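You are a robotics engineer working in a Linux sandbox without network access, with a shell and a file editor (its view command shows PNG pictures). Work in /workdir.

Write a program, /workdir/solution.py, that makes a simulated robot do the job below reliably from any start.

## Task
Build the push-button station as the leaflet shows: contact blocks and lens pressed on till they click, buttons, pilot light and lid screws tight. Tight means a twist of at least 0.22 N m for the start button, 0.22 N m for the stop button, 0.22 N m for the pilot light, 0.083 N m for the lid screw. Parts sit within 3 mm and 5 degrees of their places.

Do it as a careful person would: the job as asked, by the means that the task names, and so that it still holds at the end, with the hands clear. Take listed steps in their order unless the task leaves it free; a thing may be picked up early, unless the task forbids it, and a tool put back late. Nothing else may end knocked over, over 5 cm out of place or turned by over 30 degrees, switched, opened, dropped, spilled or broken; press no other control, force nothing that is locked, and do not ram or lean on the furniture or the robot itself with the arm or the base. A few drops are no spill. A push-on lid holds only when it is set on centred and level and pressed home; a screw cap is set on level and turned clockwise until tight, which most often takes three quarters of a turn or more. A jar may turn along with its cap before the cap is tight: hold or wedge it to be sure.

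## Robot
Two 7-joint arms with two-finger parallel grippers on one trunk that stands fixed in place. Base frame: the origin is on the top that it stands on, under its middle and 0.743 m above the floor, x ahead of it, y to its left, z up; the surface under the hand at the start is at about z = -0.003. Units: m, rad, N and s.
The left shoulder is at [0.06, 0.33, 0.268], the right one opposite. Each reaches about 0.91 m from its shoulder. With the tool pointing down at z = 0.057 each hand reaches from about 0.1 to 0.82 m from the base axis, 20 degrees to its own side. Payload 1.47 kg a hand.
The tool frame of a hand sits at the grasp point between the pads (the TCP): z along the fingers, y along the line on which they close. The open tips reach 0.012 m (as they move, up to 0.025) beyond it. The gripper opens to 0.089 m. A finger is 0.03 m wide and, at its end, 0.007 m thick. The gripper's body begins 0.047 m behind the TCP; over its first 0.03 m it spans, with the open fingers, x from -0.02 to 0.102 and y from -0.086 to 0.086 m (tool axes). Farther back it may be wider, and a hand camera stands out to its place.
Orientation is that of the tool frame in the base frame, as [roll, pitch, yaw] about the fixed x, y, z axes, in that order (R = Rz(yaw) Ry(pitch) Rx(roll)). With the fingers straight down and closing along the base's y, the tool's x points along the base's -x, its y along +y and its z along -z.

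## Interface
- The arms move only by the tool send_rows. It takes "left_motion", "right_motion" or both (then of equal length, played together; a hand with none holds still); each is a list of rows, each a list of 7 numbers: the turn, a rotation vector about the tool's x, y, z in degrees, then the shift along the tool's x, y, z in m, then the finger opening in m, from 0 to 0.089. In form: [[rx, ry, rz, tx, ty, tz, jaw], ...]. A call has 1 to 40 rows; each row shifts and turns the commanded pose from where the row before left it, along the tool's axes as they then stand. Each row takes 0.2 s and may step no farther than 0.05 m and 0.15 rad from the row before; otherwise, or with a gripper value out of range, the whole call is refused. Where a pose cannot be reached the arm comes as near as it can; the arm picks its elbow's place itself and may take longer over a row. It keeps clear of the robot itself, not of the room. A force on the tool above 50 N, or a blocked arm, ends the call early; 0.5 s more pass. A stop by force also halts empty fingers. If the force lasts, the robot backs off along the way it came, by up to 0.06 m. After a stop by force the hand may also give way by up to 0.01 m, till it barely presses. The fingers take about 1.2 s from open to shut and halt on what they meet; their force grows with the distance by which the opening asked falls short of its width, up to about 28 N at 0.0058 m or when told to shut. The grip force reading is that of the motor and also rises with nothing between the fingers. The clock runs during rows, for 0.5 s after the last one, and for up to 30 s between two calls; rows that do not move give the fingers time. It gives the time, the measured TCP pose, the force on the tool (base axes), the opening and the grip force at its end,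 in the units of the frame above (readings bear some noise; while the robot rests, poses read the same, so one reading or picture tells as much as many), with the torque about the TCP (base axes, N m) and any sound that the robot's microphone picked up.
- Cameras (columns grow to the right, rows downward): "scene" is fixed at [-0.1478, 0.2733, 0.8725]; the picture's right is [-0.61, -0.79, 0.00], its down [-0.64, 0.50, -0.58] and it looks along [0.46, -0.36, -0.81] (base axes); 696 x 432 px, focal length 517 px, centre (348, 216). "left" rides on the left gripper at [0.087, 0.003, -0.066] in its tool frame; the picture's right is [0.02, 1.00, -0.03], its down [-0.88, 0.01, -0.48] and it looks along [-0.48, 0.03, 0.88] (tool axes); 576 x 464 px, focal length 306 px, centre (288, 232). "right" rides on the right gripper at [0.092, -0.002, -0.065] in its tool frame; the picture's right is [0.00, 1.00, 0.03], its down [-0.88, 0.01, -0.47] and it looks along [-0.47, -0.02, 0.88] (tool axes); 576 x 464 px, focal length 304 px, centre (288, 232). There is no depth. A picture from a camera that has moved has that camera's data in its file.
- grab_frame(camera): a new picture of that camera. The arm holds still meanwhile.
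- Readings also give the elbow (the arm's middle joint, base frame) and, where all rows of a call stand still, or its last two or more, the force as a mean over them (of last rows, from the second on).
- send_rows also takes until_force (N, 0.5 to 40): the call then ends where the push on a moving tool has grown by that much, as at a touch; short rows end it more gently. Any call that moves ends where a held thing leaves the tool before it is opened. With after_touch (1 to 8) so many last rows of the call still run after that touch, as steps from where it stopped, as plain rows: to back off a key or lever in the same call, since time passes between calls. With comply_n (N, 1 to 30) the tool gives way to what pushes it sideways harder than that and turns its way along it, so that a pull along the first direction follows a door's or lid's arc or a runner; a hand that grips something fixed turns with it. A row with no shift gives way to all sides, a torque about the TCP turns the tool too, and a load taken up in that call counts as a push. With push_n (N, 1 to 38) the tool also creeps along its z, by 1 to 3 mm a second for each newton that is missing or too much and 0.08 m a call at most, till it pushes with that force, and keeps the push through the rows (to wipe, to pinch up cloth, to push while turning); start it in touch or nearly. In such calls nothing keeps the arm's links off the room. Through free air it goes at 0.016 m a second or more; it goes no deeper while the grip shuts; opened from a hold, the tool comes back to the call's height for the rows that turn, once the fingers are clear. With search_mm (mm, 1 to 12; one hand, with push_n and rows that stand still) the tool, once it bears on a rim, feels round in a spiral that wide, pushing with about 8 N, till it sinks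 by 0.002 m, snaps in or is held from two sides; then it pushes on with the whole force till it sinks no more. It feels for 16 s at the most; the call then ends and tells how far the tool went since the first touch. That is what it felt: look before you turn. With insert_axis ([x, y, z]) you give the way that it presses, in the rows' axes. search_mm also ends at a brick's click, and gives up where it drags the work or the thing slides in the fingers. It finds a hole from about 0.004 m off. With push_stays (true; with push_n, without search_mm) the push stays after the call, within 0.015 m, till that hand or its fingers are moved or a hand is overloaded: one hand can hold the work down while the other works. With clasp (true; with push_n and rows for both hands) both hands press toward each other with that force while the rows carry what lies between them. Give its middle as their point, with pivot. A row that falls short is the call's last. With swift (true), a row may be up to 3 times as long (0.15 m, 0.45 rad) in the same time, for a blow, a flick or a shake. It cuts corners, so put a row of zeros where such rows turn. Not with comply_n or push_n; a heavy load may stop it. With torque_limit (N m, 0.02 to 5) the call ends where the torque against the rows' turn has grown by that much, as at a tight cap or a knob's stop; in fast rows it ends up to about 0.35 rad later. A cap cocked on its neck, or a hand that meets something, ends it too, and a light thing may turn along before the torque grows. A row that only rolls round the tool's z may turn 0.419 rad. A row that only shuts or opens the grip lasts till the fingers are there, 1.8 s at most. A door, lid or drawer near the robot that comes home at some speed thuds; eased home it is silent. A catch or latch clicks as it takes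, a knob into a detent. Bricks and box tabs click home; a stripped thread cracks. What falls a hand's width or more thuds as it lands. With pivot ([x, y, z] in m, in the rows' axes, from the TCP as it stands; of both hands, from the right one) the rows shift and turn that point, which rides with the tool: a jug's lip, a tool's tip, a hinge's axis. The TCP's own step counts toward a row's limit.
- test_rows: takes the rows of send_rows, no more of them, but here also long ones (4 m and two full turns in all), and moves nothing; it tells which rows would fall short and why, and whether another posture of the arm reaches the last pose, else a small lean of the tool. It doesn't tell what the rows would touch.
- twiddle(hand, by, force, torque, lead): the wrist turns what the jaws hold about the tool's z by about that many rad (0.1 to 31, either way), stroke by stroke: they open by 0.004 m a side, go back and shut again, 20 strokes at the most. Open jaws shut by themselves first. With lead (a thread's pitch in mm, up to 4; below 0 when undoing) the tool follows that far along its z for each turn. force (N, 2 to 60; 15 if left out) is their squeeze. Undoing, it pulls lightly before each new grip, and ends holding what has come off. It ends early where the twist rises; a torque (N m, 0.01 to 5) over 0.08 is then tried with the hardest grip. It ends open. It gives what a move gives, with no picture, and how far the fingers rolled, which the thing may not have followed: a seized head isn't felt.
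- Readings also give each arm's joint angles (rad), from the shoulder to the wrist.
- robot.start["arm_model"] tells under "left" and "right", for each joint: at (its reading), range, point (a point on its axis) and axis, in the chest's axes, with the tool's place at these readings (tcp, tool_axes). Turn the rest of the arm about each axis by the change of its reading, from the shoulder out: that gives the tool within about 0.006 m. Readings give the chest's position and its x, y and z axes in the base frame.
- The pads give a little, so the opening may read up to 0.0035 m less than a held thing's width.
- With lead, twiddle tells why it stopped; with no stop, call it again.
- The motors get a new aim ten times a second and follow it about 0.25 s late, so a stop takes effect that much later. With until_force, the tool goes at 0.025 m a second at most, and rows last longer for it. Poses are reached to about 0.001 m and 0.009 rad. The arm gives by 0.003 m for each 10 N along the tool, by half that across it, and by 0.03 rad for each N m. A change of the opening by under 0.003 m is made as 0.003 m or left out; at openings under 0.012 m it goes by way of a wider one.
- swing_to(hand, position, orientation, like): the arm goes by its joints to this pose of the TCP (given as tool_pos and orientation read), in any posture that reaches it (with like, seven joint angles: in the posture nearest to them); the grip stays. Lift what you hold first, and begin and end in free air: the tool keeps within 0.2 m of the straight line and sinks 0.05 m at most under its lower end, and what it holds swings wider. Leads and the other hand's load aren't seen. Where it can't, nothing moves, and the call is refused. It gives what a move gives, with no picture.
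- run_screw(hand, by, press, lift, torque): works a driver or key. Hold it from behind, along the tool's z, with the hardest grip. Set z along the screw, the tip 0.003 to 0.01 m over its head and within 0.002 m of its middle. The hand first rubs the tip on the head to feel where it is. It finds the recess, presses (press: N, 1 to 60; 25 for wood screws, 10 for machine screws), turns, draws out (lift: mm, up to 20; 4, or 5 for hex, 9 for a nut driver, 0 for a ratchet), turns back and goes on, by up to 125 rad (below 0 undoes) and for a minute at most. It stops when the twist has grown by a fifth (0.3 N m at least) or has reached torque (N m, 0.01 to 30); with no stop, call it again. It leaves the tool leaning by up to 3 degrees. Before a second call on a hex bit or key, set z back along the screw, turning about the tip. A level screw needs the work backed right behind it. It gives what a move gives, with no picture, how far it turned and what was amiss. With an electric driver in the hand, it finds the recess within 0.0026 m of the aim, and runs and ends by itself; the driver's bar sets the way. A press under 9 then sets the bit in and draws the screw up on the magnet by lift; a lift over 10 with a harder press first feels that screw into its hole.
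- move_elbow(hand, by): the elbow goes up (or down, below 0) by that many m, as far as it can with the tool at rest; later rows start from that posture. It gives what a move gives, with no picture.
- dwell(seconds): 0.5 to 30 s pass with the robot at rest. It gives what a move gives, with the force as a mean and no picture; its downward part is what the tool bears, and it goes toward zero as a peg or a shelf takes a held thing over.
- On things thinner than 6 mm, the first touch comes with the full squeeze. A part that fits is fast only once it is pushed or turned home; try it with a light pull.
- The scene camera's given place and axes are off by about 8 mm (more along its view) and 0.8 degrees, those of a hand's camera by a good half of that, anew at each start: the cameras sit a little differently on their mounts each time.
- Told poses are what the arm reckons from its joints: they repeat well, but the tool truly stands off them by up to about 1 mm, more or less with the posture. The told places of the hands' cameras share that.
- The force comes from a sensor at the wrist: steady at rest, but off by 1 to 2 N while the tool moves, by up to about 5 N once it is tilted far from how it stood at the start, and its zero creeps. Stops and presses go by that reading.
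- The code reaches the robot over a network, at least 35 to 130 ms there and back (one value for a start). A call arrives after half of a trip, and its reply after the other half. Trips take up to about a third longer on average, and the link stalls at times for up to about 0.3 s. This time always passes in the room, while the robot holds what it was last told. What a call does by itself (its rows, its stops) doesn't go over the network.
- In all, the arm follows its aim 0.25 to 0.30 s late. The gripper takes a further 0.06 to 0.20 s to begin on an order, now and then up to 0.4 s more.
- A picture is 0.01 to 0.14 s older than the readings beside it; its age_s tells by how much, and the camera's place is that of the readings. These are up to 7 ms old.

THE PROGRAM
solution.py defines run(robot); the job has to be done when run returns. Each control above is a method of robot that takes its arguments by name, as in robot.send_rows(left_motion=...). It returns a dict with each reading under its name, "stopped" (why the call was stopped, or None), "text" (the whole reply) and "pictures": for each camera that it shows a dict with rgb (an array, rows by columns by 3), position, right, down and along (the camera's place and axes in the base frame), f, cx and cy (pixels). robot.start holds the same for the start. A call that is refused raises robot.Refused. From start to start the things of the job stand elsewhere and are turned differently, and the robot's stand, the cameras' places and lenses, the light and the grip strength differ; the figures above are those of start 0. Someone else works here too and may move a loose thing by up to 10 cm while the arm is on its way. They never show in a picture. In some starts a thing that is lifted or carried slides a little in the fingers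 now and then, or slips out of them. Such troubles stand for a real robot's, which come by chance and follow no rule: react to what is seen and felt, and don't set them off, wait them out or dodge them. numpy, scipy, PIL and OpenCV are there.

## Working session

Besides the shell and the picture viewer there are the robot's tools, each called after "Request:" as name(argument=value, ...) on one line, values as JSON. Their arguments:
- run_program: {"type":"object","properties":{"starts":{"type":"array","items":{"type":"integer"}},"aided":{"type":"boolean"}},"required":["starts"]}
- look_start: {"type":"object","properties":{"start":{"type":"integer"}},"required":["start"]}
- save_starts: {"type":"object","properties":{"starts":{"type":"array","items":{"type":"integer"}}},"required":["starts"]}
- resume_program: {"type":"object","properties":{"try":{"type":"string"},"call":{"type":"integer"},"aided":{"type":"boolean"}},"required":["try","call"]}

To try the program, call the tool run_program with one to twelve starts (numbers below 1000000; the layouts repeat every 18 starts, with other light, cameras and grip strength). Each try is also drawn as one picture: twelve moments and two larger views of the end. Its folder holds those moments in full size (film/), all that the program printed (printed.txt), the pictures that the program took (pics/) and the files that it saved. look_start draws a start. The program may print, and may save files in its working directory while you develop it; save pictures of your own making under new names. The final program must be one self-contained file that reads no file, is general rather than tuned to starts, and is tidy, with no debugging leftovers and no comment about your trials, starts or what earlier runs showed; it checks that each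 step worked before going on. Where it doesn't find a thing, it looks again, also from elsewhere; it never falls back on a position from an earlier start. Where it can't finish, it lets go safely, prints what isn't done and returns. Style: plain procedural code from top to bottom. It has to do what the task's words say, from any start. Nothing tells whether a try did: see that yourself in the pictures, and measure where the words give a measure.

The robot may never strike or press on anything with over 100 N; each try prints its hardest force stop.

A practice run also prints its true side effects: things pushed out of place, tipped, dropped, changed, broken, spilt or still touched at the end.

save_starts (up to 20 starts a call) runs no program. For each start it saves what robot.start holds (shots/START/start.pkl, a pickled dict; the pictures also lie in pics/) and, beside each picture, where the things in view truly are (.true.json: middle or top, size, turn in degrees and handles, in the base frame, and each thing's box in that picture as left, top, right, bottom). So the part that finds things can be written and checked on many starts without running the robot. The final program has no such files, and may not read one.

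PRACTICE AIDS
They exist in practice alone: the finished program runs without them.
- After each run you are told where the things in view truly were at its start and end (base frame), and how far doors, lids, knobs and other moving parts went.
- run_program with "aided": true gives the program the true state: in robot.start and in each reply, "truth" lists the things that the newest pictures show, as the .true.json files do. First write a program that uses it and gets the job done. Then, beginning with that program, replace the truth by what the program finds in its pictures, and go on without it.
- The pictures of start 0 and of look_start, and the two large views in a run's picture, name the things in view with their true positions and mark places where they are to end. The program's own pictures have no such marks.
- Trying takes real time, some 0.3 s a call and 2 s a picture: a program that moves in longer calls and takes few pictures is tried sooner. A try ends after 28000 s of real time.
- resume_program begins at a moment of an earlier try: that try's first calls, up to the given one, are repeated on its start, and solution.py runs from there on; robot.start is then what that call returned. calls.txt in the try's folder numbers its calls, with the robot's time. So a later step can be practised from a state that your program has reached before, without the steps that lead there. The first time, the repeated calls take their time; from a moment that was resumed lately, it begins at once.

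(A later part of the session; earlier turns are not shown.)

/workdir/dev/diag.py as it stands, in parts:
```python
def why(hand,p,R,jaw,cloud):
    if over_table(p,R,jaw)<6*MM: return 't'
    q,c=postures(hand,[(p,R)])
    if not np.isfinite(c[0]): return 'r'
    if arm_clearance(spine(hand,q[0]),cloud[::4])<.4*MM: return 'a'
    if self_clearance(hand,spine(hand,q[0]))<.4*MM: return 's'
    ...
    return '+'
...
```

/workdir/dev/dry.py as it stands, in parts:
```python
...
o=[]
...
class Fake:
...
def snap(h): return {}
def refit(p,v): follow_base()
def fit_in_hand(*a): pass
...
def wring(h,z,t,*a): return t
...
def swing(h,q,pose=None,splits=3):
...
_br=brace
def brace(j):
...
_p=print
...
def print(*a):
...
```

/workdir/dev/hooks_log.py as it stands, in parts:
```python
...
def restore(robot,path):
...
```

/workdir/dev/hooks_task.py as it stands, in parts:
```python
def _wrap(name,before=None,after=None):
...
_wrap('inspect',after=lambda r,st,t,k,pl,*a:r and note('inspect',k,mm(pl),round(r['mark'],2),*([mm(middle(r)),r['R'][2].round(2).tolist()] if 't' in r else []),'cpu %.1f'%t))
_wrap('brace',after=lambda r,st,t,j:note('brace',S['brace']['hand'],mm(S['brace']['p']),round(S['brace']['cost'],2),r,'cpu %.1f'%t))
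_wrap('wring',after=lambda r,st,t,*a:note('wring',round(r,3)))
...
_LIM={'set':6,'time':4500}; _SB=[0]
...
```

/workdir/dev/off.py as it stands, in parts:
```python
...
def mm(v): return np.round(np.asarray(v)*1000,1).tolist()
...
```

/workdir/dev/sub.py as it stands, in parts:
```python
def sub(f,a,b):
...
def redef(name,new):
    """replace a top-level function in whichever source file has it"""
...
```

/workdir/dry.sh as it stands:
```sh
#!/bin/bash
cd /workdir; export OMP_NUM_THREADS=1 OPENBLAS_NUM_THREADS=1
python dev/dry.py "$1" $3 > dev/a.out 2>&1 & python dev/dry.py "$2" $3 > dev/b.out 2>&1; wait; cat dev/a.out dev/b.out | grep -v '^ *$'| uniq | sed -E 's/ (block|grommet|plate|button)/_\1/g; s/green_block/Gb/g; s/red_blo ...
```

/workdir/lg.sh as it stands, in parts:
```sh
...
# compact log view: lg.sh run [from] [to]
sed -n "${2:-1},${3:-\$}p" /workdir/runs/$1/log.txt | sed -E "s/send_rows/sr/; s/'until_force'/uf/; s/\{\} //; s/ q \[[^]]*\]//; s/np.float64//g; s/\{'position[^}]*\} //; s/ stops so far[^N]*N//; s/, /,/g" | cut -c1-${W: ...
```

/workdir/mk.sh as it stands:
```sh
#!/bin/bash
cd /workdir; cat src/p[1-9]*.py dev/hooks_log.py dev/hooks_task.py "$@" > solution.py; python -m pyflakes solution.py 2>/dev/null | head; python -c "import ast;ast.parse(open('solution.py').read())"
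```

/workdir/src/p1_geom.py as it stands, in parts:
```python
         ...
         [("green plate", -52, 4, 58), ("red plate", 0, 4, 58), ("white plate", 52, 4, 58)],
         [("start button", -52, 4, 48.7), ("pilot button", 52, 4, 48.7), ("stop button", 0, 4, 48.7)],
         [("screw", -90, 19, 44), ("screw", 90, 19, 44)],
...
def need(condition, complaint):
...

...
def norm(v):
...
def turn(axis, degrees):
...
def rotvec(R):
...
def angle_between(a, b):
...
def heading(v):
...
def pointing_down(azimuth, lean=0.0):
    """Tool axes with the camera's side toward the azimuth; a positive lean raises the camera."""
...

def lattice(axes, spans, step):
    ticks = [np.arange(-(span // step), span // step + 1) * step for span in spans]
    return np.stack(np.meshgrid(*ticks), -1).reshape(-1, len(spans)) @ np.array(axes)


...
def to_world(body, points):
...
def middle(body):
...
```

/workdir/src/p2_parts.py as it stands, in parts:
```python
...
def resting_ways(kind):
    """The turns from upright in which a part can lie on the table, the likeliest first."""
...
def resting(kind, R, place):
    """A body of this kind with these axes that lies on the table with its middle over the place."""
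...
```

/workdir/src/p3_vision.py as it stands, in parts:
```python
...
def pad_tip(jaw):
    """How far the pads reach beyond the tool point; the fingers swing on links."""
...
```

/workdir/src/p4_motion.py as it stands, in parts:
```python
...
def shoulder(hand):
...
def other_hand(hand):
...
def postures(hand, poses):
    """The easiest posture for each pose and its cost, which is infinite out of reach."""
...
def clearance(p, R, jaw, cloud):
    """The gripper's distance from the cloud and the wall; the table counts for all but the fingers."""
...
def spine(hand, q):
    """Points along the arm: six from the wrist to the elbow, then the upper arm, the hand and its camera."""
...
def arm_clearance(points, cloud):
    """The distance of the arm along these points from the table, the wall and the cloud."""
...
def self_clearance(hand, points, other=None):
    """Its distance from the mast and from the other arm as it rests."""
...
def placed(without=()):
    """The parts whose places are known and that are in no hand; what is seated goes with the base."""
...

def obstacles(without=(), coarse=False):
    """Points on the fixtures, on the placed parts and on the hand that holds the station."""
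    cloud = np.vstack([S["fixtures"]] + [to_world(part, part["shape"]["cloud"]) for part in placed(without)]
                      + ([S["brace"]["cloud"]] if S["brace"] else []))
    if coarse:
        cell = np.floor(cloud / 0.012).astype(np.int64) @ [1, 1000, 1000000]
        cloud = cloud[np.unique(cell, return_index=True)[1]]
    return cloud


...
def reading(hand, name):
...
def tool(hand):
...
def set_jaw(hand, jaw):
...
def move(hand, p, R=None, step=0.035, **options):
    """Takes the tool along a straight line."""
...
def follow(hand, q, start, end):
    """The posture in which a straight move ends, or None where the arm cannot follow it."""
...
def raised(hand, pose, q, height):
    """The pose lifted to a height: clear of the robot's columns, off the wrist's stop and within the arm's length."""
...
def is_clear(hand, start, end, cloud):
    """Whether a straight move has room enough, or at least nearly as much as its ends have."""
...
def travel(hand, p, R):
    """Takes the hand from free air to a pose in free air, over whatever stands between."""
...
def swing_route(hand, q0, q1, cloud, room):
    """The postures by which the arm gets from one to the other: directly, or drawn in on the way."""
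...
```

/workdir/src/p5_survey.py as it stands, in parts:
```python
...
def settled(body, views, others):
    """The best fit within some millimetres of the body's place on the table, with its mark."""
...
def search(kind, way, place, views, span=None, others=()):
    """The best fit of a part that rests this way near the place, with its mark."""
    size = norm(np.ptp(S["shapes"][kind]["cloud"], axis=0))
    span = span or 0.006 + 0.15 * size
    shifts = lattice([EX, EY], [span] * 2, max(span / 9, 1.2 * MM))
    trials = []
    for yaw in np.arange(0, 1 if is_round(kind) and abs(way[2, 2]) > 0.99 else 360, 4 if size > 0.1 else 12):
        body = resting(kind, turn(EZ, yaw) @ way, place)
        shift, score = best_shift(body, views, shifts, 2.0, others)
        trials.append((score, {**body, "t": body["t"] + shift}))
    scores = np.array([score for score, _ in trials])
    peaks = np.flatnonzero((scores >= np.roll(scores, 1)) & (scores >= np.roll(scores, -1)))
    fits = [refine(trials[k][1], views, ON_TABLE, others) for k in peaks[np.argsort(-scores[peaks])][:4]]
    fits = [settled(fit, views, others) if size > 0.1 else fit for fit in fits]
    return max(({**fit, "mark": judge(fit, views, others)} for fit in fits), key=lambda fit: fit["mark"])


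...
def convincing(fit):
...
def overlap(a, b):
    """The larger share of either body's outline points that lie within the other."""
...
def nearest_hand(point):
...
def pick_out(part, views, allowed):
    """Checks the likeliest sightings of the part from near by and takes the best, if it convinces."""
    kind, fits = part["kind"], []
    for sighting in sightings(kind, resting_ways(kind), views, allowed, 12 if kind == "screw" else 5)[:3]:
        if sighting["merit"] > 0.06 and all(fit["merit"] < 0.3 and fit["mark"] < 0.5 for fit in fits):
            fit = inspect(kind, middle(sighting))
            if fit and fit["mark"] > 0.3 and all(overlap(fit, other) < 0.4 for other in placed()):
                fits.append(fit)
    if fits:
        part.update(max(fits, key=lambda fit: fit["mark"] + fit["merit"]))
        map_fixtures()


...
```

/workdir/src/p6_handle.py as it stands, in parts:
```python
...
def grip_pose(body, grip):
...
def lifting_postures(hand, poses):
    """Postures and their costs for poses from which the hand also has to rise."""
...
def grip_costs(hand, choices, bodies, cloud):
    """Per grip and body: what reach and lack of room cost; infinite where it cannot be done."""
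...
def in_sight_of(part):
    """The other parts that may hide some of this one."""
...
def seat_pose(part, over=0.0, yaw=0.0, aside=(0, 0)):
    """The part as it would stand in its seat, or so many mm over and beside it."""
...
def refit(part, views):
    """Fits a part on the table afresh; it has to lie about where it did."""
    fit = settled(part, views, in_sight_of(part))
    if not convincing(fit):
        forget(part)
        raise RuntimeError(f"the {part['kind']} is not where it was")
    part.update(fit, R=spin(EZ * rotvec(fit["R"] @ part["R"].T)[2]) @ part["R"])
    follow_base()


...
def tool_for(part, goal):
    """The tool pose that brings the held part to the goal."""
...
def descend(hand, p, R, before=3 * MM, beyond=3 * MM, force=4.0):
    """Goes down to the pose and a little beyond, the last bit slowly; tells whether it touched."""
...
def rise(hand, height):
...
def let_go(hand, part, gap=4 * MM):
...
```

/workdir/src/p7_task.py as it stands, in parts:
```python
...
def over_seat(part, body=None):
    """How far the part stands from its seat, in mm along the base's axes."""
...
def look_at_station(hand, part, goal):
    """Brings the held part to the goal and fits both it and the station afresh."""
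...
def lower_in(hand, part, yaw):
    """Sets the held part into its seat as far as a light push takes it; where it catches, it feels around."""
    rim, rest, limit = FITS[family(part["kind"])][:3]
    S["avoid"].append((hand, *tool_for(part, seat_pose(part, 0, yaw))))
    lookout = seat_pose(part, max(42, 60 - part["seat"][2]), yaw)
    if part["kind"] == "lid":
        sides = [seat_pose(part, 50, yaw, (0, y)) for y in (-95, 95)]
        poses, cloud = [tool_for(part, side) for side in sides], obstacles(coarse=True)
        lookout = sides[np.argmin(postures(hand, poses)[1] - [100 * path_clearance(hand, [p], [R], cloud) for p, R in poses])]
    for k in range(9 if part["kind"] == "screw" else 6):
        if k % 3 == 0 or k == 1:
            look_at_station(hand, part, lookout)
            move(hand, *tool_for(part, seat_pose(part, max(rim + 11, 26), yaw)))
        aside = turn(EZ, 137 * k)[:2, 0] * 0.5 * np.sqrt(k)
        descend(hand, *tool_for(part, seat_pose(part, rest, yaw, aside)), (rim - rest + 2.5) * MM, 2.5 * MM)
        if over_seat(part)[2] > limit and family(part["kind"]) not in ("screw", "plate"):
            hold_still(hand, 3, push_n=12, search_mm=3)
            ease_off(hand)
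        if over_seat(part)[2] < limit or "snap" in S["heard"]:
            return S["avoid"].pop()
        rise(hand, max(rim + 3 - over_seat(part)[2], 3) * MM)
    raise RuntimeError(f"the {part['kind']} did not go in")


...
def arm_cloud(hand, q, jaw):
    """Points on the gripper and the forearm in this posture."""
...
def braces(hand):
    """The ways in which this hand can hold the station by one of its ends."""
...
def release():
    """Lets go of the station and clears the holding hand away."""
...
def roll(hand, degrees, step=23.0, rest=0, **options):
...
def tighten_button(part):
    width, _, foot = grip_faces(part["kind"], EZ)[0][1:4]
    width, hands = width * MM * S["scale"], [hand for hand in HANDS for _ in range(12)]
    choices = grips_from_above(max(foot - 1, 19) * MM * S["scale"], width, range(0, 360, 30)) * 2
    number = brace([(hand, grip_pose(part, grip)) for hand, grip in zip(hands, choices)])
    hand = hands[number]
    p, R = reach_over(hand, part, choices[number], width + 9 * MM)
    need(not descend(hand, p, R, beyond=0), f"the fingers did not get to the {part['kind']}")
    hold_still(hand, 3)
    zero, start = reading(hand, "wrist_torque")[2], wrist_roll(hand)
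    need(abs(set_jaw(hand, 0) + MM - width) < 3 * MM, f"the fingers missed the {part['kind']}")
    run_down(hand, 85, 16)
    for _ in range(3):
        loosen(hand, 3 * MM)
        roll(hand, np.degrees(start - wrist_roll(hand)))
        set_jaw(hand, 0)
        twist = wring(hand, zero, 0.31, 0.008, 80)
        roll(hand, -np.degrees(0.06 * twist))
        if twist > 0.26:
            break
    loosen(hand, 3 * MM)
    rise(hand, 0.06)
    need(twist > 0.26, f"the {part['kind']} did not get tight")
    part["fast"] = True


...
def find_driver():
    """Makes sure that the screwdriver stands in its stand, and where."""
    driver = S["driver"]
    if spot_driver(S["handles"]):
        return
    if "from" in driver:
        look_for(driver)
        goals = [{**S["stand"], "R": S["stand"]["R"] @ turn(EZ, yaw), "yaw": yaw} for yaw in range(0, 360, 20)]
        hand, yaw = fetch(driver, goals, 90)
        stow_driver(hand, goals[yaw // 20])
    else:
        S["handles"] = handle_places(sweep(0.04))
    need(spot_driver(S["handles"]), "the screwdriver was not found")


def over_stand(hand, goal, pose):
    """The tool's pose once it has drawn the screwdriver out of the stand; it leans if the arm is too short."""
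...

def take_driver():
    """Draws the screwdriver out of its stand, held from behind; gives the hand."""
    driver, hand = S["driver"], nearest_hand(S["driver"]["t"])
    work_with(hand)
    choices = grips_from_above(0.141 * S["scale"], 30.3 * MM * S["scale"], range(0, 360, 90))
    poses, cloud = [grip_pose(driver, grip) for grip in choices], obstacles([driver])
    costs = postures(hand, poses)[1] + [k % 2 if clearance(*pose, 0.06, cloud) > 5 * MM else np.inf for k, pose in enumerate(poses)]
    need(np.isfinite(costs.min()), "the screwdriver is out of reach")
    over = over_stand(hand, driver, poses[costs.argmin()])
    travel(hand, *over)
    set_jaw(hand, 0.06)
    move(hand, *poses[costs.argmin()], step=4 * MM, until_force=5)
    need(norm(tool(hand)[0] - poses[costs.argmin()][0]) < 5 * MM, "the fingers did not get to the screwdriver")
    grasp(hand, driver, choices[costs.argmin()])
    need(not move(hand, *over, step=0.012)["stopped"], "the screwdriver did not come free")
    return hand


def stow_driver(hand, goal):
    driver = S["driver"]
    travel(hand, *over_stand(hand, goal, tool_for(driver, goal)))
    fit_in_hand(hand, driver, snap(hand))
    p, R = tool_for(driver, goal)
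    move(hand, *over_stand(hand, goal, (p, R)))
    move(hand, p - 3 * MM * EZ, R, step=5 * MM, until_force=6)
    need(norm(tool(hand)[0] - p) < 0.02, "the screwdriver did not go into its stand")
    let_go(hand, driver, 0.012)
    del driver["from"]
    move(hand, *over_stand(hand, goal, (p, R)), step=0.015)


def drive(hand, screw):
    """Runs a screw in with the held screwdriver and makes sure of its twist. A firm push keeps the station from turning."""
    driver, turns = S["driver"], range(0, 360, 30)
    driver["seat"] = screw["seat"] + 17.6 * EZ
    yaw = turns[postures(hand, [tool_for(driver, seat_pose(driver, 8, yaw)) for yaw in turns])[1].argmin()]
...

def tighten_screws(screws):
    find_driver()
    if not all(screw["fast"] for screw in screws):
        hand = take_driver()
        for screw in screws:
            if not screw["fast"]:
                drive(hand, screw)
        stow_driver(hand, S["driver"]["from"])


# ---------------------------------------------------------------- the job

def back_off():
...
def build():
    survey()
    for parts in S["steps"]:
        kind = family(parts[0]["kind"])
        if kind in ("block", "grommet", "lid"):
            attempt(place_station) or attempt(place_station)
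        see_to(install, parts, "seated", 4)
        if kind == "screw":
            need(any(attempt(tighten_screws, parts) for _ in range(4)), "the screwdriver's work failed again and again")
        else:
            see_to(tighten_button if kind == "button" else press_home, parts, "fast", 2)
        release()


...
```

View /workdir/v/a.png

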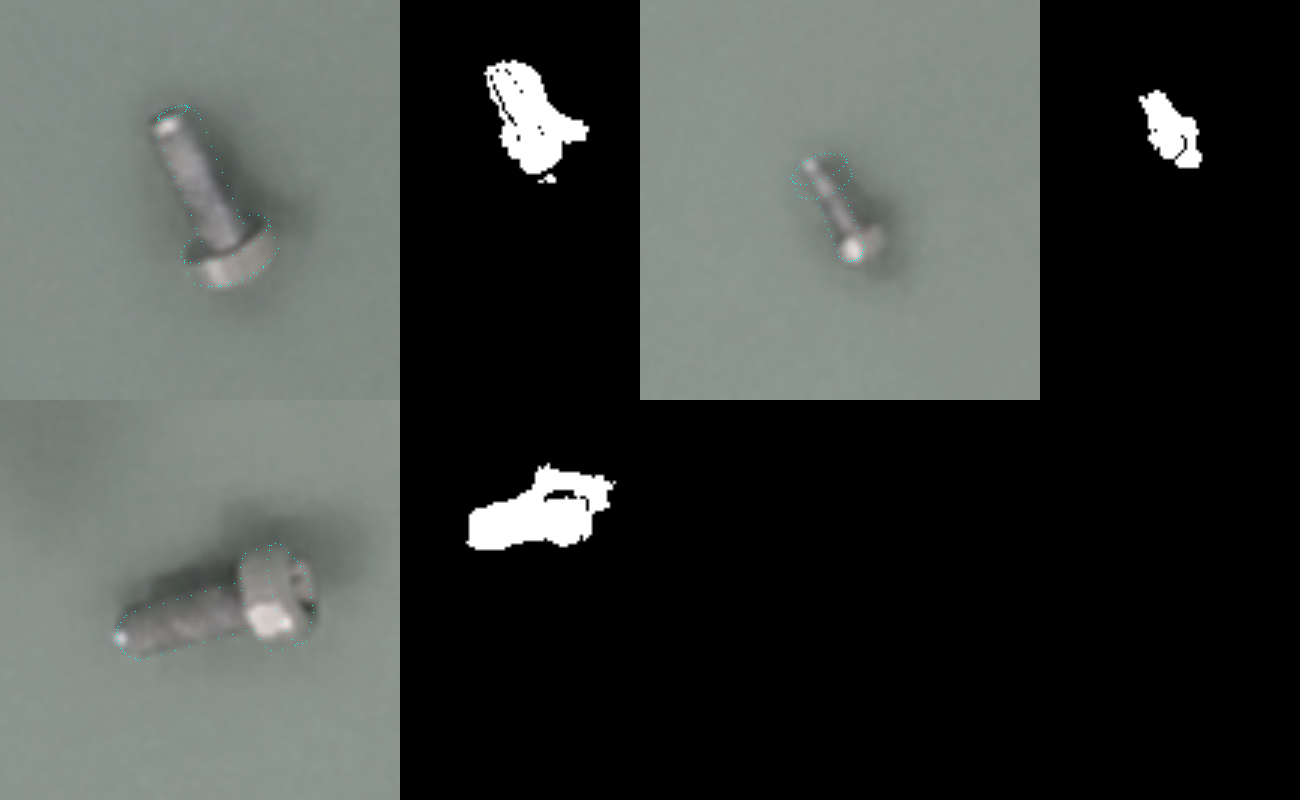

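```bash
cd /workdir && export OMP_NUM_THREADS=1 && cat dev/sub.py && cp -r src old/src_c9a
cat > dev/x.py <<'E'
exec(open('dev/sub.py').read())
sub('p1','''("pilot button", 52, 4, 48.7), ("stop button", 0, 4, 48.7)],''','''("pilot button", 52, 4, 48.7)],
         [("stop button", 0, 4, 48.7)],''')
sub('p1','''def lattice(''','''def spiral(k):
    """The k-th of a row of level offsets that spreads evenly from the middle."""
    return turn(EZ, 137.5 * k)[:2, 0] * np.sqrt(k)


def lattice(''')
sub('p7','''        aside = turn(EZ, 137 * k)[:2, 0] * 0.5 * np.sqrt(k)
        descend(hand, *tool_for(part, seat_pose(part, rest, yaw, aside)),''','''        descend(hand, *tool_for(part, seat_pose(part, rest, yaw, 0.5 * spiral(k))),''')
sub('p5','''    fits = [settled(fit, views, others) if size > 0.1 else fit for fit in fits]
''','''    if kind == "screw":
        fits += [resting(kind, turn(EZ, 180) @ fit["R"], middle(fit)) for fit in fits[:2]]
    fits = [settled(fit, views, others) if size > 0.1 or kind == "screw" else fit for fit in fits]
''')
sub('p5','''            if fit and fit["mark"] > 0.3 and all(overlap(fit, other) < 0.4 for other in placed()):
                fits.append(fit)''','''            if fit and (fit["mark"] > 0.3 or kind == "screw" and fit["merit"] > 0.22):
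                fits += [fit] if all(overlap(fit, other) < 0.4 for other in placed()) else []''')
sub('p6','''    fit = settled(part, views, in_sight_of(part))
    if not convincing(fit):''','''    fit = settled(part, views, in_sight_of(part))
    other = search("screw", resting_ways("screw")[0], middle(part), views) if part["kind"] == "screw" else fit
    if other["mark"] > max(fit["mark"] + 0.04, 0.3) and angle_between(other["R"][:, 2], fit["R"][:, 2]) > 15:
        part.update(other)
        raise RuntimeError("the screw lies otherwise than it seemed to")
    if not convincing(fit):''')
redef('fly','''def goes_straight(hand, pose, q1, cloud):
    """Whether a straight move gets to the pose unhindered, and in about this posture."""
    q = follow(hand, reading(hand, "joint angles"), tool(hand), pose)
    return q is not None and np.abs(q - q1).max() < 0.5 and is_clear(hand, tool(hand), pose, cloud)


def fly(hand, p, R):
    cloud, start, q0 = obstacles(coarse=True), tool(hand), reading(hand, "joint angles")
    q1 = postures(hand, [(p, R)])[0][0]
    if norm(p - start[0]) < 0.15 and norm(rotvec(start[1].T @ R)) < 0.6 and goes_straight(hand, (p, R), q1, cloud):
        return not move(hand, p, R)["stopped"]
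    for room, height in itertools.product((0.018, 0.004), (0.09, 0.12, 0.15, 0.19, 0.25, 0.32, 0.39)):
        over_start, over_goal = raised(hand, start, q0, S["table"] + height), raised(hand, (p, R), q1, S["table"] + height)
        qa, qb = follow(hand, q0, start, over_start), follow(hand, q1, (p, R), over_goal)
        stages = [] if qb is None else swing_route(hand, q0 if qa is None else qa, qb, cloud, room)
        if stages and is_clear(hand, start, over_start, cloud) and is_clear(hand, over_goal, (p, R), cloud):
            if norm(over_start[0] - start[0]) > 5 * MM and move(hand, *over_start)["stopped"]:
                return False
            if not all(swing(hand, q, over_goal if q is stages[-1] else None) for q in stages):
                if S["last"]["stopped"] or not goes_straight(hand, over_goal, qb, cloud) or move(hand, *over_goal)["stopped"]:
                    return False
            return (norm(over_goal[0] - p) < 2 * MM or not move(hand, p, R)["stopped"]) and norm(tool(hand)[0] - p) < 0.01
    return False
''')
redef('braces','''def braces(hand, cloud):
    """The ways in which this hand can hold the station by one of its ends."""
    width, found = 58.2 * MM * S["scale"], []
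    for end in (-1, 1):
        for lean, height in ((-25, 32), (-35, 37), (-45, 44), (-53, 51), (68, 40), (78, 40)):
            R = pointing_down(90 + 90 * end * np.sign(lean), lean)
            grip = {"p": vec(86 * end, 0, height) * MM * S["scale"] - R[:, 2] * pad_tip(width), "R": R, "width": width + 0.014}
            cost = grip_costs(hand, [grip], [S["base"]], cloud)[0, 0] + abs(lean) / 60
            if np.isfinite(cost):
                q = postures(hand, [grip_pose(S["base"], grip)])[0][0]
                kept = bool(S["brace"]) and S["brace"]["hand"] == hand and np.allclose(S["brace"]["p"], grip["p"])
                found.append({**grip, "hand": hand, "cost": cost - 2 * kept, "kept": kept, "cloud": arm_cloud(hand, q, width),
                              "spine": spine(hand, q)[:13]})
    return found
''')
redef('brace','''def brace(jobs, bodies=()):
    """Holds the station, clear of the bodies, for one of the jobs: a hand and the pose from which it turns.
    Gives the job's number."""
    cloud, plans = obstacles([S["base"]], held=False), []
    around = np.vstack([cloud] + [to_world(body, body["shape"]["cloud"]) for body in bodies])
    options = {hand: braces(other_hand(hand), around) for hand in {hand for hand, _ in jobs}}
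    for number, (hand, (p, R)) in enumerate(jobs):
        poses = [(p, R @ turn(EZ, angle)) for angle in (0, 45, 90)]
        qs, costs = lifting_postures(hand, poses)
        if np.isfinite(costs).all() and np.ptp(qs, axis=0).max() < 2 and min(clearance(p, R, 0.045, cloud) for p, R in poses) > 5 * MM:
            spines = [spine(hand, q) for q in qs]
            for option in options[hand]:
                room = min(min(clearance(p, R, 0.045, option["cloud"]), arm_clearance(points, option["cloud"]),
                               self_clearance(hand, points, option["spine"])) for points, (p, R) in zip(spines, poses))
                plans += [(costs.max() + option["cost"] + 0.03 / room, number, option)] if room > 4 * MM else []
    need(plans, "the station cannot be held")
    _, number, option = min(plans, key=lambda plan: plan[0])
    if not option["kept"]:
        take_hold(option["hand"], option)
    return number


def take_hold(hand, grip):
    release()
    p, R = grip_pose(S["base"], grip)
    S["avoid"].append((hand, p, R))
    travel(hand, p + 0.06 * EZ, R)
    set_jaw(hand, grip["width"] + 4 * MM)
    refit(S["base"], [snap(hand)])
    S["brace"], S["resting"][hand] = grip, grip["spine"]
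    need(not move(hand, *grip_pose(S["base"], grip), step=0.01, until_force=8)["stopped"], "the holding hand met something")
    need(abs(set_jaw(hand, 0) - 57 * MM * S["scale"]) < 4 * MM, "the holding hand missed the station")
    S["avoid"].pop()
''')
sub('p4','''def obstacles(without=(), coarse=False):
    """Points on the fixtures, on the placed parts and on the hand that holds the station."""''','''def obstacles(without=(), coarse=False, held=True):
    """Points on the fixtures, on the placed parts and, unless that is to be planned anew, on the hand that holds the station."""''')
sub('p4','''if S["brace"] else []))''','''if held and S["brace"] else []))''')
redef('wring','''def wring(hand, zero, torque, span):
    """Turns on in small steps till the twist reaches the torque; gives the greatest twist felt."""
    twist = greatest = 0.0
    while greatest < torque and span > 0:
        step = 2.5 if twist > 0.6 * torque else 4.0
        roll(hand, step, rest=3)
        twist = reading(hand, "wrist_torque")[2] - zero
        greatest, span = max(greatest, twist), span - step
    return greatest
''')
sub('p7','wring(hand, zero, 0.31, 0.008, 80)','wring(hand, zero, 0.31, 80)')
redef('stow_driver','''def stow_driver(hand, goal):
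    """Sets the held screwdriver upright into the hole of its stand."""
    driver, upright = S["driver"], turn(EZ, heading(goal["R"][:, 0]))
    goals = [{"t": goal["t"] + vec(*spiral(k), 0) * MM, "R": upright} for k in range(12)]
    travel(hand, *over_stand(hand, goals[0], tool_for(driver, goals[0])))
    fit_in_hand(hand, driver, snap(hand))
    for goal in goals:
        p, R = tool_for(driver, goal)
        over = over_stand(hand, goal, (p, R))
        move(hand, *over)
        move(hand, p - 3 * MM * EZ, R, step=4 * MM, until_force=6)
        if norm(tool(hand)[0] - p) < 0.02:
            let_go(hand, driver, 0.012)
            del driver["from"]
            return move(hand, *over, step=0.015)
    raise RuntimeError("the screwdriver did not go into its stand")
''')
redef('drive','''def brace_for(hand, screw):
    """Holds the station so that this hand can work the screwdriver on the screw; gives the tool's azimuth for that."""
    driver, azimuths = S["driver"], range(0, 360, 20)
    driver["seat"] = screw["seat"] + 19.6 * EZ
    standing = seat_pose(driver)
    return azimuths[brace([(hand, (to_world(standing, 0.165 * EZ), pointing_down(azimuth))) for azimuth in azimuths], [standing])]


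def tap(hand, yaw, aside):
    """Lifts the screwdriver's tip and sets it down so far beside the screw's axis; gives where it came to rest."""
    p, R = tool_for(S["driver"], seat_pose(S["driver"], 5.5, yaw, aside))
    rise(hand, p[2] - aim(hand)[0][2])
    move(hand, p, R)
    move(hand, p - 0.013 * EZ, R, step=0.8 * MM, until_force=2.5)
    return over_seat(S["driver"])


def drive(hand, screw):
    """Runs a screw in by quarter turns. Before each one the tip taps about till it sinks into the head's recess."""
    driver, centre, misses = S["driver"], np.zeros(2), 0
    yaw = brace_for(hand, screw) - heading(tool_for(driver, S["base"])[1][:, 0])
    look_at_station(hand, driver, seat_pose(driver, 20, yaw))
    zero, top = reading(hand, "wrist_torque")[2], tap(hand, yaw, (0, -2.7))[2]
    for _ in range(50):
        tip = tap(hand, yaw, centre + 0.9 * spiral(misses))
        top, misses = max(top, tip[2]), misses + 1
        if 1.3 < top - tip[2] < 3.45:
            centre, misses = tip[:2], 0
            rise(hand, -4 * MM)
            if move(hand, *tool_for(driver, seat_pose(driver, tip[2] - 4, yaw - 90, centre)), torque_limit=0.06)["stopped"]:
                rise(hand, -6 * MM)
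                screw["fast"] = wring(hand, zero, 0.135, 36) > 0.11 and over_seat(driver)[2] < -1
            top = over_seat(driver)[2] + 2.8
        if screw["fast"] or misses > 14:
            break
    rise(hand, 0.03)
    need(screw["fast"], "a screw did not get tight")
''')
redef('tighten_screws','''def tighten_screws(screws):
    """Fetches the screwdriver, drives the far screw and then the near one, and puts it back."""
    find_driver()
    hand = nearest_hand(S["driver"]["t"])
    screws = sorted((screw for screw in screws if not screw["fast"]), key=lambda screw: -norm(screw["t"] - shoulder(hand)))
    if screws:
        brace_for(hand, screws[0])
        take_driver(hand)
        for screw in screws:
            drive(hand, screw)
        stow_driver(hand, S["driver"]["from"])
''')
sub('p7','''def take_driver():
    """Draws the screwdriver out of its stand, held from behind; gives the hand."""
    driver, hand = S["driver"], nearest_hand(S["driver"]["t"])
''','''def take_driver(hand):
    """Draws the screwdriver out of its stand, held from behind."""
    driver = S["driver"]
''')
sub('p7','''"the screwdriver did not come free")
    return hand
''','''"the screwdriver did not come free")
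''')
E
python dev/x.py && sed -i "s/_wrap('brace',after=lambda r,st,t,j:/_wrap('brace',after=lambda r,st,t,j,*a:/" dev/hooks_task.py && cat dev/dry.py
```

```text
def sub(f,a,b):
    import glob
    f=glob.glob('/workdir/src/%s*'%f)[0] if len(f)==2 else f
    s=open(f).read(); assert s.count(a)==1,(f,a,s.count(a)); open(f,'w').write(s.replace(a,b))
def redef(name,new):
    """replace a top-level function in whichever source file has it"""
    import glob,re
    for f in glob.glob('/workdir/src/p*.py'):
        s=open(f).read(); m=re.search(r'^def %s\(.*?(?=^(?:def |# ---|[A-Z_]+ = )|\Z)'%name,s,re.S|re.M)
        if m:
            tail='\n\n' if m.end()<len(s) else ''
            open(f,'w').write(s[:m.start()]+(new.strip('\n')+'\n'+tail if new.strip() else '')+s[m.end():]); return
    raise KeyError(name)
exec(open('/workdir/dev/off.py').read())
exec(open('/workdir/dev/diag.py').read())
o=[]
def frames():
    f=sys._getframe(1); out=[]
    while f: out.append(f); f=f.f_back
    return out
def ctx(): 
    fs=frames(); k=[f.f_locals['part']['kind'] for f in fs if f.f_code.co_name in('install','tighten_button','pick','set_down')]
    return '/'.join(f.f_code.co_name for f in fs if f.f_code.co_filename[:2] in('p5','p6','p7') and f.f_code.co_name not in('attempt','see_to','build','run','<listcomp>','<genexpr>','take'))+':'+''.join(k[:1])
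class Fake:
    class Refused(Exception): pass
    def __init__(s):
        s.q={h:reading(h,'joint angles') for h in HANDS}; s.pose={h:tool(h) for h in HANDS}; s.w={h:OPEN for h in HANDS}; s.n=0
        for h in HANDS: s.q[h]=inverse(h,s.pose[h][0][None],s.pose[h][1][None],s.q[h][None],5)[0][0]
    def reply(s,stopped=None):
        r={'stopped':stopped,'heard':'snap'}; s.n+=1
        for h in HANDS: r.update({h+'_tool_pos':s.pose[h][0],h+'_orientation':Rotation.from_matrix(s.pose[h][1]).as_euler('xyz'),h+'_force':[0,0,0],h+'_wrist_torque':[0,0,0],h+'_width':s.w[h],h+'_joint angles':s.q[h]})
        d=norm(spine('left',s.q['left'])[:13,None]-spine('right',s.q['right'])[:13]).min()
        if d<0.15: warn('near%.0f'%(d*1000))
        return r
    def send_rows(s,left_motion=None,right_motion=None,**k):
        h='left' if left_motion else 'right'; p,R=s.pose[h]; rows=left_motion or right_motion; last=(p,R); worst=0
        for i,row in enumerate(rows):
            p=p+R@row[3:6]; R=R@spin(np.radians(row[:3]))
            if i==len(rows)-1 or norm(p-last[0])>0.06 or norm(rotvec(R.T@last[1]))>0.5:
                q,m=inverse(h,p[None],R[None],s.q[h][None],5); s.q[h]=q[0]; last=(p,R); worst=max(worst,m[0])
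        if worst>2*MM: warn('miss%.0f'%(worst*1000))
        s.pose[h]=p,R
        if row[6]>0: s.w[h]=row[6]
        elif sys._getframe(4).f_code.co_name=='set_jaw':
            for f in frames():
                if f.f_code.co_name=='brace': s.w[h]=0.057*S['scale']; break
                if f.f_code.co_name=='grasp': s.w[h]=f.f_locals['grip']['width']-MM; break
                if 'width' in f.f_locals: s.w[h]=f.f_locals['width']-MM; break
        return s.reply('tq' if 'torque_limit' in k else None)
    def swing_to(s,hand,position,like,orientation):
        s.q[hand]=np.array(like); s.pose[hand]=np.array(position),Rotation.from_euler('xyz',orientation).as_matrix(); return s.reply()
    def run_screw(s,hand,**k):
        s.pose[hand]=s.pose[hand][0]-0.008*EZ,s.pose[hand][1]; return s.reply('grown')
def warn(w):
    c=ctx()
    if not any(x.endswith(c) and x[:4]==w[:4] for x in o[-3:]): o.append(w+'@'+c)
def snap(h): return {}
def refit(p,v): follow_base()
def fit_in_hand(*a): pass
def carve(v): pass
def wring(h,z,t,*a): return t
def confirm_seat(hand,part):
    part.update(seat_pose(part),seated=True)
    if part['kind']=='lid':
        n=sum(v is not None for v in [view_from(hand,middle(part),0.2,(0,14,-10,28),range(f,f+90,20)) for f in (0,120,240)])
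        if n<2: o.append('lidviews%d'%n)
        S['base'].update(kind='box',shape=S['shapes']['box'])
def spot_driver(places):
    t=pickle.load(open('/workdir/dev/st/drivers.pkl','rb'))[K]; foot=vec(*t['t'][:2],S['table'])
    n=sum(v is not None for v in [view_from(nearest_hand(foot),foot+0.15*EZ,0.22,(-28,-14,0),range(f,f+90,20)) for f in (0,120,240)])
    if n<2: o.append('driverviews%d'%n)
    S['stand']=t; S['driver'].update(S['stand']); map_fixtures(); return True
def survey(): pass
_take=take
def take(part,plan):
    N[0]+=1
    if plan[0]>9 or part['kind'] in('base','screw'): o.append('%s:%.1f%s'%(part['kind'],plan[0],(plan[1] or '-')[0]))
    if not np.isfinite(plan[0]) and 'seat' in part:
        kind=family(part['kind']); floor,sym=FITS[kind][3:]; o.append(diag(part,[seat_pose(part,8*(kind=='screw'),y) for y in range(0,360,max(sym,90))],floor))
    if part is S['base'] and plan[3]: o.append('->(%.0f,%.0f,%.0f)'%(*plan[3]['t'][:2]*1000,heading(plan[3]['R'][:,0])))
    return _take(part,plan)
_cl=clearing
def clearing(p):
    t=time.time(); r=_cl(p); o.append('[clear %s %.1f %.0fs]'%(p['kind'],r[0],time.time()-t)); return r
_sw=swing
def swing(h,q,pose=None,splits=3):
    if splits==3:
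        f=sys._getframe(2).f_locals
        if f.get('room',1)<0.01 or f.get('height',0)>0.3 and f['p'][2]<0.25 and f['start'][0][2]<0.25: H[0]+=1
    return _sw(h,q,pose,splits)
_fly=fly
def fly(hand,p,R):
    if _fly(hand,p,R): return True
    cloud,start,q0=obstacles(coarse=True),tool(hand),reading(hand,'joint angles'); q1=postures(hand,[(p,R)])[0][0]; w=[]
    for height in (0.09,0.15,0.25,0.39):
        a,b=raised(hand,start,q0,S['table']+height),raised(hand,(p,R),q1,S['table']+height); qa,qb=follow(hand,q0,start,a),follow(hand,q1,(p,R),b)
        if qb is None: w.append('qb'); continue
        x='qa,'*(qa is None); qa=q0 if qa is None else qa
        path=np.linspace(qa,qb,20); P,A=forward(hand,path)[:2]; sp=[spine(hand,q) for q in path]
        pc=[path_clearance(hand,[u],[v],cloud) for u,v in zip(P,A)]; ac=[arm_clearance(u,cloud) for u in sp]; sc=[self_clearance(hand,u)+.015 for u in sp]
        for n,c in (('p',pc),('a',ac),('s',sc),('z',P[:,2]-S['table']-.04)):
            if min(c)<0.005: x+='%s%.0f@%d,'%(n,min(c)*1000,np.argmin(c))
        w.append(x+'up,'*(not is_clear(hand,start,a,cloud))+'down'*(not is_clear(hand,b,(p,R),cloud)))
    o.append('\n   FLY %s %s lean%.0f -> %s lean%.0f %s %s\n  '%(hand,mm(start[0]),angle_between(start[1][:,2],-EZ),mm(p),angle_between(R[:,2],-EZ),' | '.join(w),ctx()))
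    S['flyargs']=(hand,p,R); checkpoint_to('/workdir/dev/st/fly_%d'%K)
    if sys._getframe(1).f_code.co_name=='park':
        S['robot'].q[hand]=q1; S['robot'].pose[hand]=(p,R); S['last']=S['robot'].reply(); return True
    return False
_br=brace
def brace(j):
    try: r=_br(j)
    except RuntimeError as e:
        if 'held' in str(e):
            for hand in {x[0] for x in j}:
                w=[]; cloud=obstacles([S['base']]); jobs=[(P,*postures(hand,P)) for h,P in j if h==hand]
                w.append([(int(np.isfinite(c).sum()),round(1000*min(clearance(p,R,.045,cloud) for p,R in P))) for P,q,c in jobs])
                for op in braces(other_hand(hand)):
                    rooms=[np.min([[clearance(p,R,.045,op['cloud']),arm_clearance(spine(hand,q),op['cloud']),self_clearance(hand,spine(hand,q),op['spine'][:13])] for q,(p,R) in zip(Q,P)],0) for P,Q,c in jobs if np.isfinite(c).mean()>.8]
                    w.append((round(op['p'][0]*1000),round(angle_between(op['R'][:,2],-EZ)),rooms and np.round(1000*max(rooms,key=min)).tolist()))
                o.append('\n   BRACE %s %s'%(hand,w))
        raise
    o.append('B%s%.0f'%(S['brace']['hand'][0],angle_between(S['brace']['R'][:,2],-EZ))); return r
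_see=see_to
def see_to(action,parts,*a):
    if action is tighten_button: checkpoint_to('/workdir/dev/st/btn_%d'%K)
    _see(action,parts,*a)
_p=print
class Stop(Exception): pass
def print(*a):
    if a[0]=='Setback:':
        import traceback; e=a[1]
        o.append('\n   !'+str(e)+' '+'/'.join(f.name for f in traceback.extract_tb(e.__traceback__)[1:-1])+'\n  '); SB[0]+=1; checkpoint_to('/workdir/dev/st/fail_%d_%d'%(K,SB[0]))
        if SB[0]>=3 or 'held' in str(e): raise Stop
    else: o.append(' '.join(map(str,a)))
def checkpoint_to(path):
    d=os.getcwd(); os.chdir(os.path.dirname(path)); checkpoint(os.path.basename(path)); os.chdir(d)
def prepare(k):
    global K,N,SB,H
    K=k; layout(k); S.update(unloaded={h:np.zeros(3) for h in HANDS},brace=None,heard='',avoid=[],shaken=False); S.setdefault('handles',[]); S['robot']=Fake(); N=[0]; SB=[0]; H=[0]; b=S['base']
    o[:]=['(%.0f,%.0f,%.0f)'%(*b['t'][:2]*1000,heading(b['R'][:,0]))]; S['last']=S['robot'].reply(); park(other_hand(S['working'])); del o[1:]
if __name__=='__main__' and len(sys.argv)>1:
  for k in eval(sys.argv[1]):
    prepare(k); t=time.time()
    if len(sys.argv)>2:
        restore(None,'/workdir/dev/st/ck_btn_%d.gz'%k); S['robot']=Fake(); S['steps']=S['steps'][-3:]; b=S['base']; o.append('(%.0f,%.0f,%.0f)'%(*b['t'][:2]*1000,heading(b['R'][:,0])))
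    try: build(); park(S['working'])
    except (Stop,RuntimeError) as e: o.append('STOP')
    _p(k,'%.0fs'%(time.time()-t),'takes',N[0],'calls',S['robot'].n,'high',H[0],*o,flush=True)
```

```bash
cd /workdir && cat > dev/x.py <<'E'
exec(open('dev/sub.py').read())
f='dev/dry.py'
sub(f,"co_name=='brace'","co_name=='take_hold'")
s=open(f).read(); a=s.index('def brace(j):'); b=s.index("_see=see_to")
s=s[:a]+'''def brace(*a):
    old=S['brace']; r=_br(*a)
    o.append('keep' if old is S['brace'] else 'B%s%.0f'%(S['brace']['hand'][0],angle_between(S['brace']['R'][:,2],-EZ))); return r
_tap=tap
def tap(h,y,a): _tap(h,y,a); return vec(0,0,3 if a[1]==-2.7 else 0.5)
'''+s[b:]
s=s.replace("if action is tighten_button: checkpoint_to","if action is tighten_button and len(sys.argv)<3 and len(parts)>1: checkpoint_to").replace("S['steps']=S['steps'][-3:]","S['steps']=S['steps'][4:]")
open(f,'w').write(s)
E
python dev/x.py; python - <<'E'
import gzip
exec(open('/workdir/dev/off.py').read())
restore(None,'/workdir/dev/st/ck_btn_0.gz'); print([[p['kind'] for p in s] for s in S['steps']])
E
sed -i "s/S\['steps'\]=S\['steps'\]\[4:\]/S['steps']=[s for s in S['steps'] if s[0]['seat'][2]>40 and 'plate' not in s[0]['kind']]/" dev/dry.py; ./dry.sh "range(0,18,2)" "range(1,18,2)" b
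```

```text
[['start button', 'pilot button', 'stop button'], ['screw', 'screw'], ['lens']]
Traceback (most recent call last):
  File "/workdir/dev/dry.py", line 125, in <module>
    try: build(); park(S['working'])
         ~~~~~^^
  File "p7_task", line 518, in build
  File "/workdir/dev/dry.py", line 105, in see_to
    _see(action,parts,*a)
    ~~~~^^^^^^^^^^^^^^^^^
  File "p7_task", line 502, in see_to
  File "p7_task", line 493, in attempt
KeyError: 'in a row'
Traceback (most recent call last):
  File "/workdir/dev/dry.py", line 125, in <module>
    try: build(); park(S['working'])
         ~~~~~^^
  File "p7_task", line 518, in build
  File "/workdir/dev/dry.py", line 105, in see_to
    _see(action,parts,*a)
    ~~~~^^^^^^^^^^^^^^^^^
  File "p7_task", line 502, in see_to
  File "p7_task", line 493, in attempt
KeyError: 'in a row'
```

```bash
cd /workdir && sed -i "s/    try: build(); park/    S['in a row']=0\n    try: build(); park/" dev/dry.py && ./dry.sh "range(0,18,2)" "range(1,18,2)" b; cat > dev/only.py <<'E'
_begin=begin
def begin(robot):
    _begin(robot)
    keep=('lid','white plate','pilot button','screw','lens')
    S['only']=[s for s in ([p for p in s if p['kind'] in keep] for s in S['steps']) if s]
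_wrap('survey',after=lambda *a:S.update(steps=S['only']))
_LIM.update(set=4,time=3000)
E
./mk.sh dev/only.py
```

```text
0 10s takes 3 calls 193 high 2 (338,-104,-98) (270,-10,-90) Br35 Bl25 keep screw:3.2r screw:3.6r Bl53 keep near148@tap/drive/tighten_screws: near148@rise/tap/drive/tighten_screws: near144@rise/drive/tighten_screws: Bl25
2 10s takes 3 calls 134 high 0 (236,-36,175) (250,-10,100) Bl25 Br35 keep screw:7.7r screw:3.8l screw:2.9r 
   !the station cannot be held tighten_screws/brace_for/brace/brace
   STOP
4 18s takes 4 calls 99 high 0 (285,-188,9) (230,-10,-90) Br25 Bl25 keep screw:3.6r [clear screw inf 1s] screw:inf- [142.1, 385.5] tilt80 pickl:r11t2a1 pickr:a4r5s2t2F1 seatl:p5+13a1r1t4 seatr:p5+14a1t4 
   !there is no grip for the screw install/fetch/take/take
   [clear screw inf 1s] screw:inf- [142.1, 385.5] tilt80 pickl:r11t2a1 pickr:a4r5s2t2F1 seatl:p5+13a1r1t4 seatr:p5+14a1t4 
   !there is no grip for the screw install/fetch/take/take
   [clear screw inf 1s] screw:inf- [142.1, 385.5] tilt80 pickl:r11t2a1 pickr:a4r5s2t2F1 seatl:p5+13a1r1t4 seatr:p5+14a1t4 
   !there is no grip for the screw install/fetch/take/take
   STOP
6 16s takes 4 calls 196 high 3 (406,-63,141) (300,0,90) Bl25 Br25 keep screw:6.1r screw:2.7r screw:5.5l Bl53 keep keep
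8 22s takes 5 calls 219 high 0 (313,-190,-76) (300,0,-90) Br25 Bl25 keep screw:6.8r screw:3.1l screw:4.3r Bl53 keep Bl25
10 12s takes 3 calls 187 high 0 (390,-99,-58) (340,-30,-90) Br25 Bl25 keep screw:3.7l screw:4.6r Bl45 keep Bl25
12 19s takes 5 calls 219 high 3 (375,-304,150) (280,30,90) Bl35 Br25 keep [clear screw 4.4 4s] screw:4.4l screw:4.1r screw:7.1r screw:3.4r Bl53 keep keep
14 14s takes 4 calls 196 high 1 (282,-101,-81) (280,-20,-90) Br25 Bl25 keep screw:3.7l screw:8.1l screw:4.1r Bl53 keep keep
16 19s takes 5 calls 211 high 1 (334,38,-85) (334,38,-85) Br25 Bl25 keep screw:6.3l screw:3.5l screw:6.0l screw:3.4l Bl53 keep keep
1 15s takes 3 calls 190 high 0 (314,86,-81) (314,86,-81) Br25 Bl35 keep screw:6.7l screw:4.3l Bl53 keep keep
3 15s takes 4 calls 197 high 3 (371,-86,35) (300,-20,-90) Br25 Bl25 keep screw:4.3l screw:5.7r screw:2.7r Bl53 keep keep
5 10s takes 3 calls 190 high 2 (289,-167,-102) (300,-50,-100) Br25 Bl25 keep screw:2.9r screw:4.8r Bl45 keep Bl25
7 20s takes 3 calls 179 high 1 (274,199,168) (230,70,-90) Br25 Br53 keep screw:3.5r screw:2.4r miss14@take_hold/brace/brace_for/tighten_screws: Bl68 keep keep
9 31s takes 6 calls 219 high 3 (157,-123,-86) (200,-50,-90) Bl53 keep keep screw:4.7l screw:2.2l [clear screw 6.3 2s] screw:6.3r screw:5.0r screw:2.4r Bl53 keep keep
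11 17s takes 4 calls 183 high 0 (443,-396,122) (220,-60,-80) Br53 keep keep screw:6.0r screw:6.9r screw:2.1r Bl53 keep keep
13 17s takes 4 calls 201 high 1 (185,-55,-114) (270,20,-90) Br25 Bl25 keep screw:3.7l screw:5.6l screw:3.4r Bl53 keep keep
15 23s takes 5 calls 218 high 0 (173,149,87) (240,100,90) Bl78 Br25 keep screw:3.7r screw:5.4l screw:2.7r Bl78 keep keep
17 18s takes 4 calls 211 high 0 (410,94,-23) (320,80,-100) Br25 Bl25 keep screw:3.8l [clear screw 3.8 5s] screw:3.8l screw:3.5l Bl53 keep keep
```

```bash
cd /workdir && export OMP_NUM_THREADS=1 && cat > dev/x.py <<'E'
import sys; sys.argv=['x']
exec(open('dev/dry.py').read())
restore(None,'/workdir/dev/st/ck_fail_2_1.gz'); S['robot']=Fake()
d=S['driver']; hand=nearest_hand(d['t']); _p(hand,mm(d['t']),mm(S['base']['t']),heading(S['base']['R'][:,0]))
st=seat_pose(d); _p(mm(st['t'])); cloud=obstacles([S['base']],held=False)
for ar in (cloud,np.vstack([cloud,to_world(st,st['shape']['cloud'])])):
    ops=braces(other_hand(hand),ar); _p([(round(op['p'][0]*1000),round(angle_between(op['R'][:,2],-EZ)),round(op['cost'],1)) for op in ops])
for az in range(0,360,20):
    p,R=to_world(st,0.165*EZ),pointing_down(az); poses=[(p,R@turn(EZ,a)) for a in (0,45,90)]; qs,c=lifting_postures(hand,poses)
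    _p(az,c.round(1),np.ptp(qs,axis=0).max().round(1),[np.round(1000*np.min([[clearance(p,R,.045,op['cloud']),arm_clearance(spine(hand,q),op['cloud']),self_clearance(hand,spine(hand,q),op['spine'])] for q,(p,R) in zip(qs,poses)],0)).tolist() for op in ops])
E
python dev/x.py | sed 's/np.float64//g; s/\.0//g'
```

```text
right [374.5, -538.2, 5.8] [250, -10, -0.9] 99.9999999999
[214.4, 78.5, 65]
[(-97, 25, (0.5)), (-100, 35, (0.7)), (-103, 45, (0.9)), (-105, 53, (1.5)), (97, 25, (3.1)), (100, 35, (3.3))]
[(-97, 25, (0.5)), (-100, 35, (0.7)), (-103, 45, (0.9)), (-105, 53, (1.5)), (100, 35, (6))]
0 [0.1 0.2 0.6] 1.6 [[-4, -38, -76], [-4, -35, -82], [-4, -9, -84], [-4, 40, -93], [-4, 132, -17]]
20 [0.1 0.1 0.2] 1.6 [[-4, -38, -76], [-4, -35, -82], [-4, -9, -75], [-4, 40, -76], [-4, 132, -17]]
40 [0.  0.1 0.2] 1.6 [[-4, -39, -76], [-4, -35, -82], [-4, -9, -75], [-4, 40, -76], [-4, 132, -17]]
60 [0.  0.1 0.1] 1.6 [[-4, -39, -76], [-4, -35, -82], [-4, -9, -75], [-4, 40, -76], [-4, 132, -33]]
80 [0.  0.  0.1] 1.6 [[-4, -39, -76], [-4, -36, -82], [-4, -9, -75], [-4, 40, -76], [-4, 132, -50]]
100 [0.  0.  0.1] 1.6 [[-4, -39, -76], [-4, -36, -82], [-4, -9, -75], [-4, 40, -76], [-4, 132, -63]]
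120 [0.1 0.  0.1] 1.6 [[-4, -39, -76], [-4, -36, -82], [-4, -9, -75], [-4, 40, -76], [-4, 132, -67]]
140 [0.1 0.  0. ] 1.6 [[-4, -39, -76], [-4, -36, -82], [-4, -9, -75], [-4, 40, -85], [-4, 132, -61]]
160 [0.1 0.1 0. ] 1.6 [[-4, -39, -76], [-4, -36, -82], [-4, -9, -75], [-4, 40, -94], [-4, 132, -67]]
180 [0.2 0.1 0. ] 1.6 [[-4, -39, -76], [-4, -36, -82], [-4, -9, -76], [-4, 40, -114], [-4, 132, -63]]
200 [0.2 0.1 0.1] 1.6 [[-4, -39, -76], [-4, -36, -82], [-4, -9, -75], [-4, 40, -133], [-4, 132, -67]]
220 [0.2 0.1 0.1] 1.6 [[-4, -38, -76], [-4, -36, -82], [-4, -9, -90], [-4, 40, -115], [-4, 132, -65]]
240 [1.9 0.2 0.1] 1.6 [[-4, -38, -76], [-4, -36, -82], [-4, -9, -96], [-4, 40, -129], [-4, 132, -54]]
260 [1.7 0.2 0.1] 5.5 [[-4, -38, -76], [-4, -36, -82], [-4, -9, -91], [-4, 40, -120], [-4, 132, -37]]
280 [0.2 1.2 0.2] 5.5 [[-4, -38, -76], [-4, -36, -82], [-4, -9, -96], [-4, 40, -124], [-4, 132, -18]]
300 [0.2 2.5 0.2] 5.4 [[-4, -39, -76], [-4, -39, -82], [-4, -9, -93], [-4, 38, -125], [-4, 130, -17]]
320 [0.2 0.3 0.7] 5.5 [[-4, -38, -76], [-4, -35, -82], [-4, -9, -94], [-4, 40, -105], [-4, 132, -17]]
340 [0.1 0.2 2.9] 1.4 [[-4, -39, -76], [-4, -43, -82], [-4, -10, -95], [-4, 36, -102], [-4, 126, -17]]
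```

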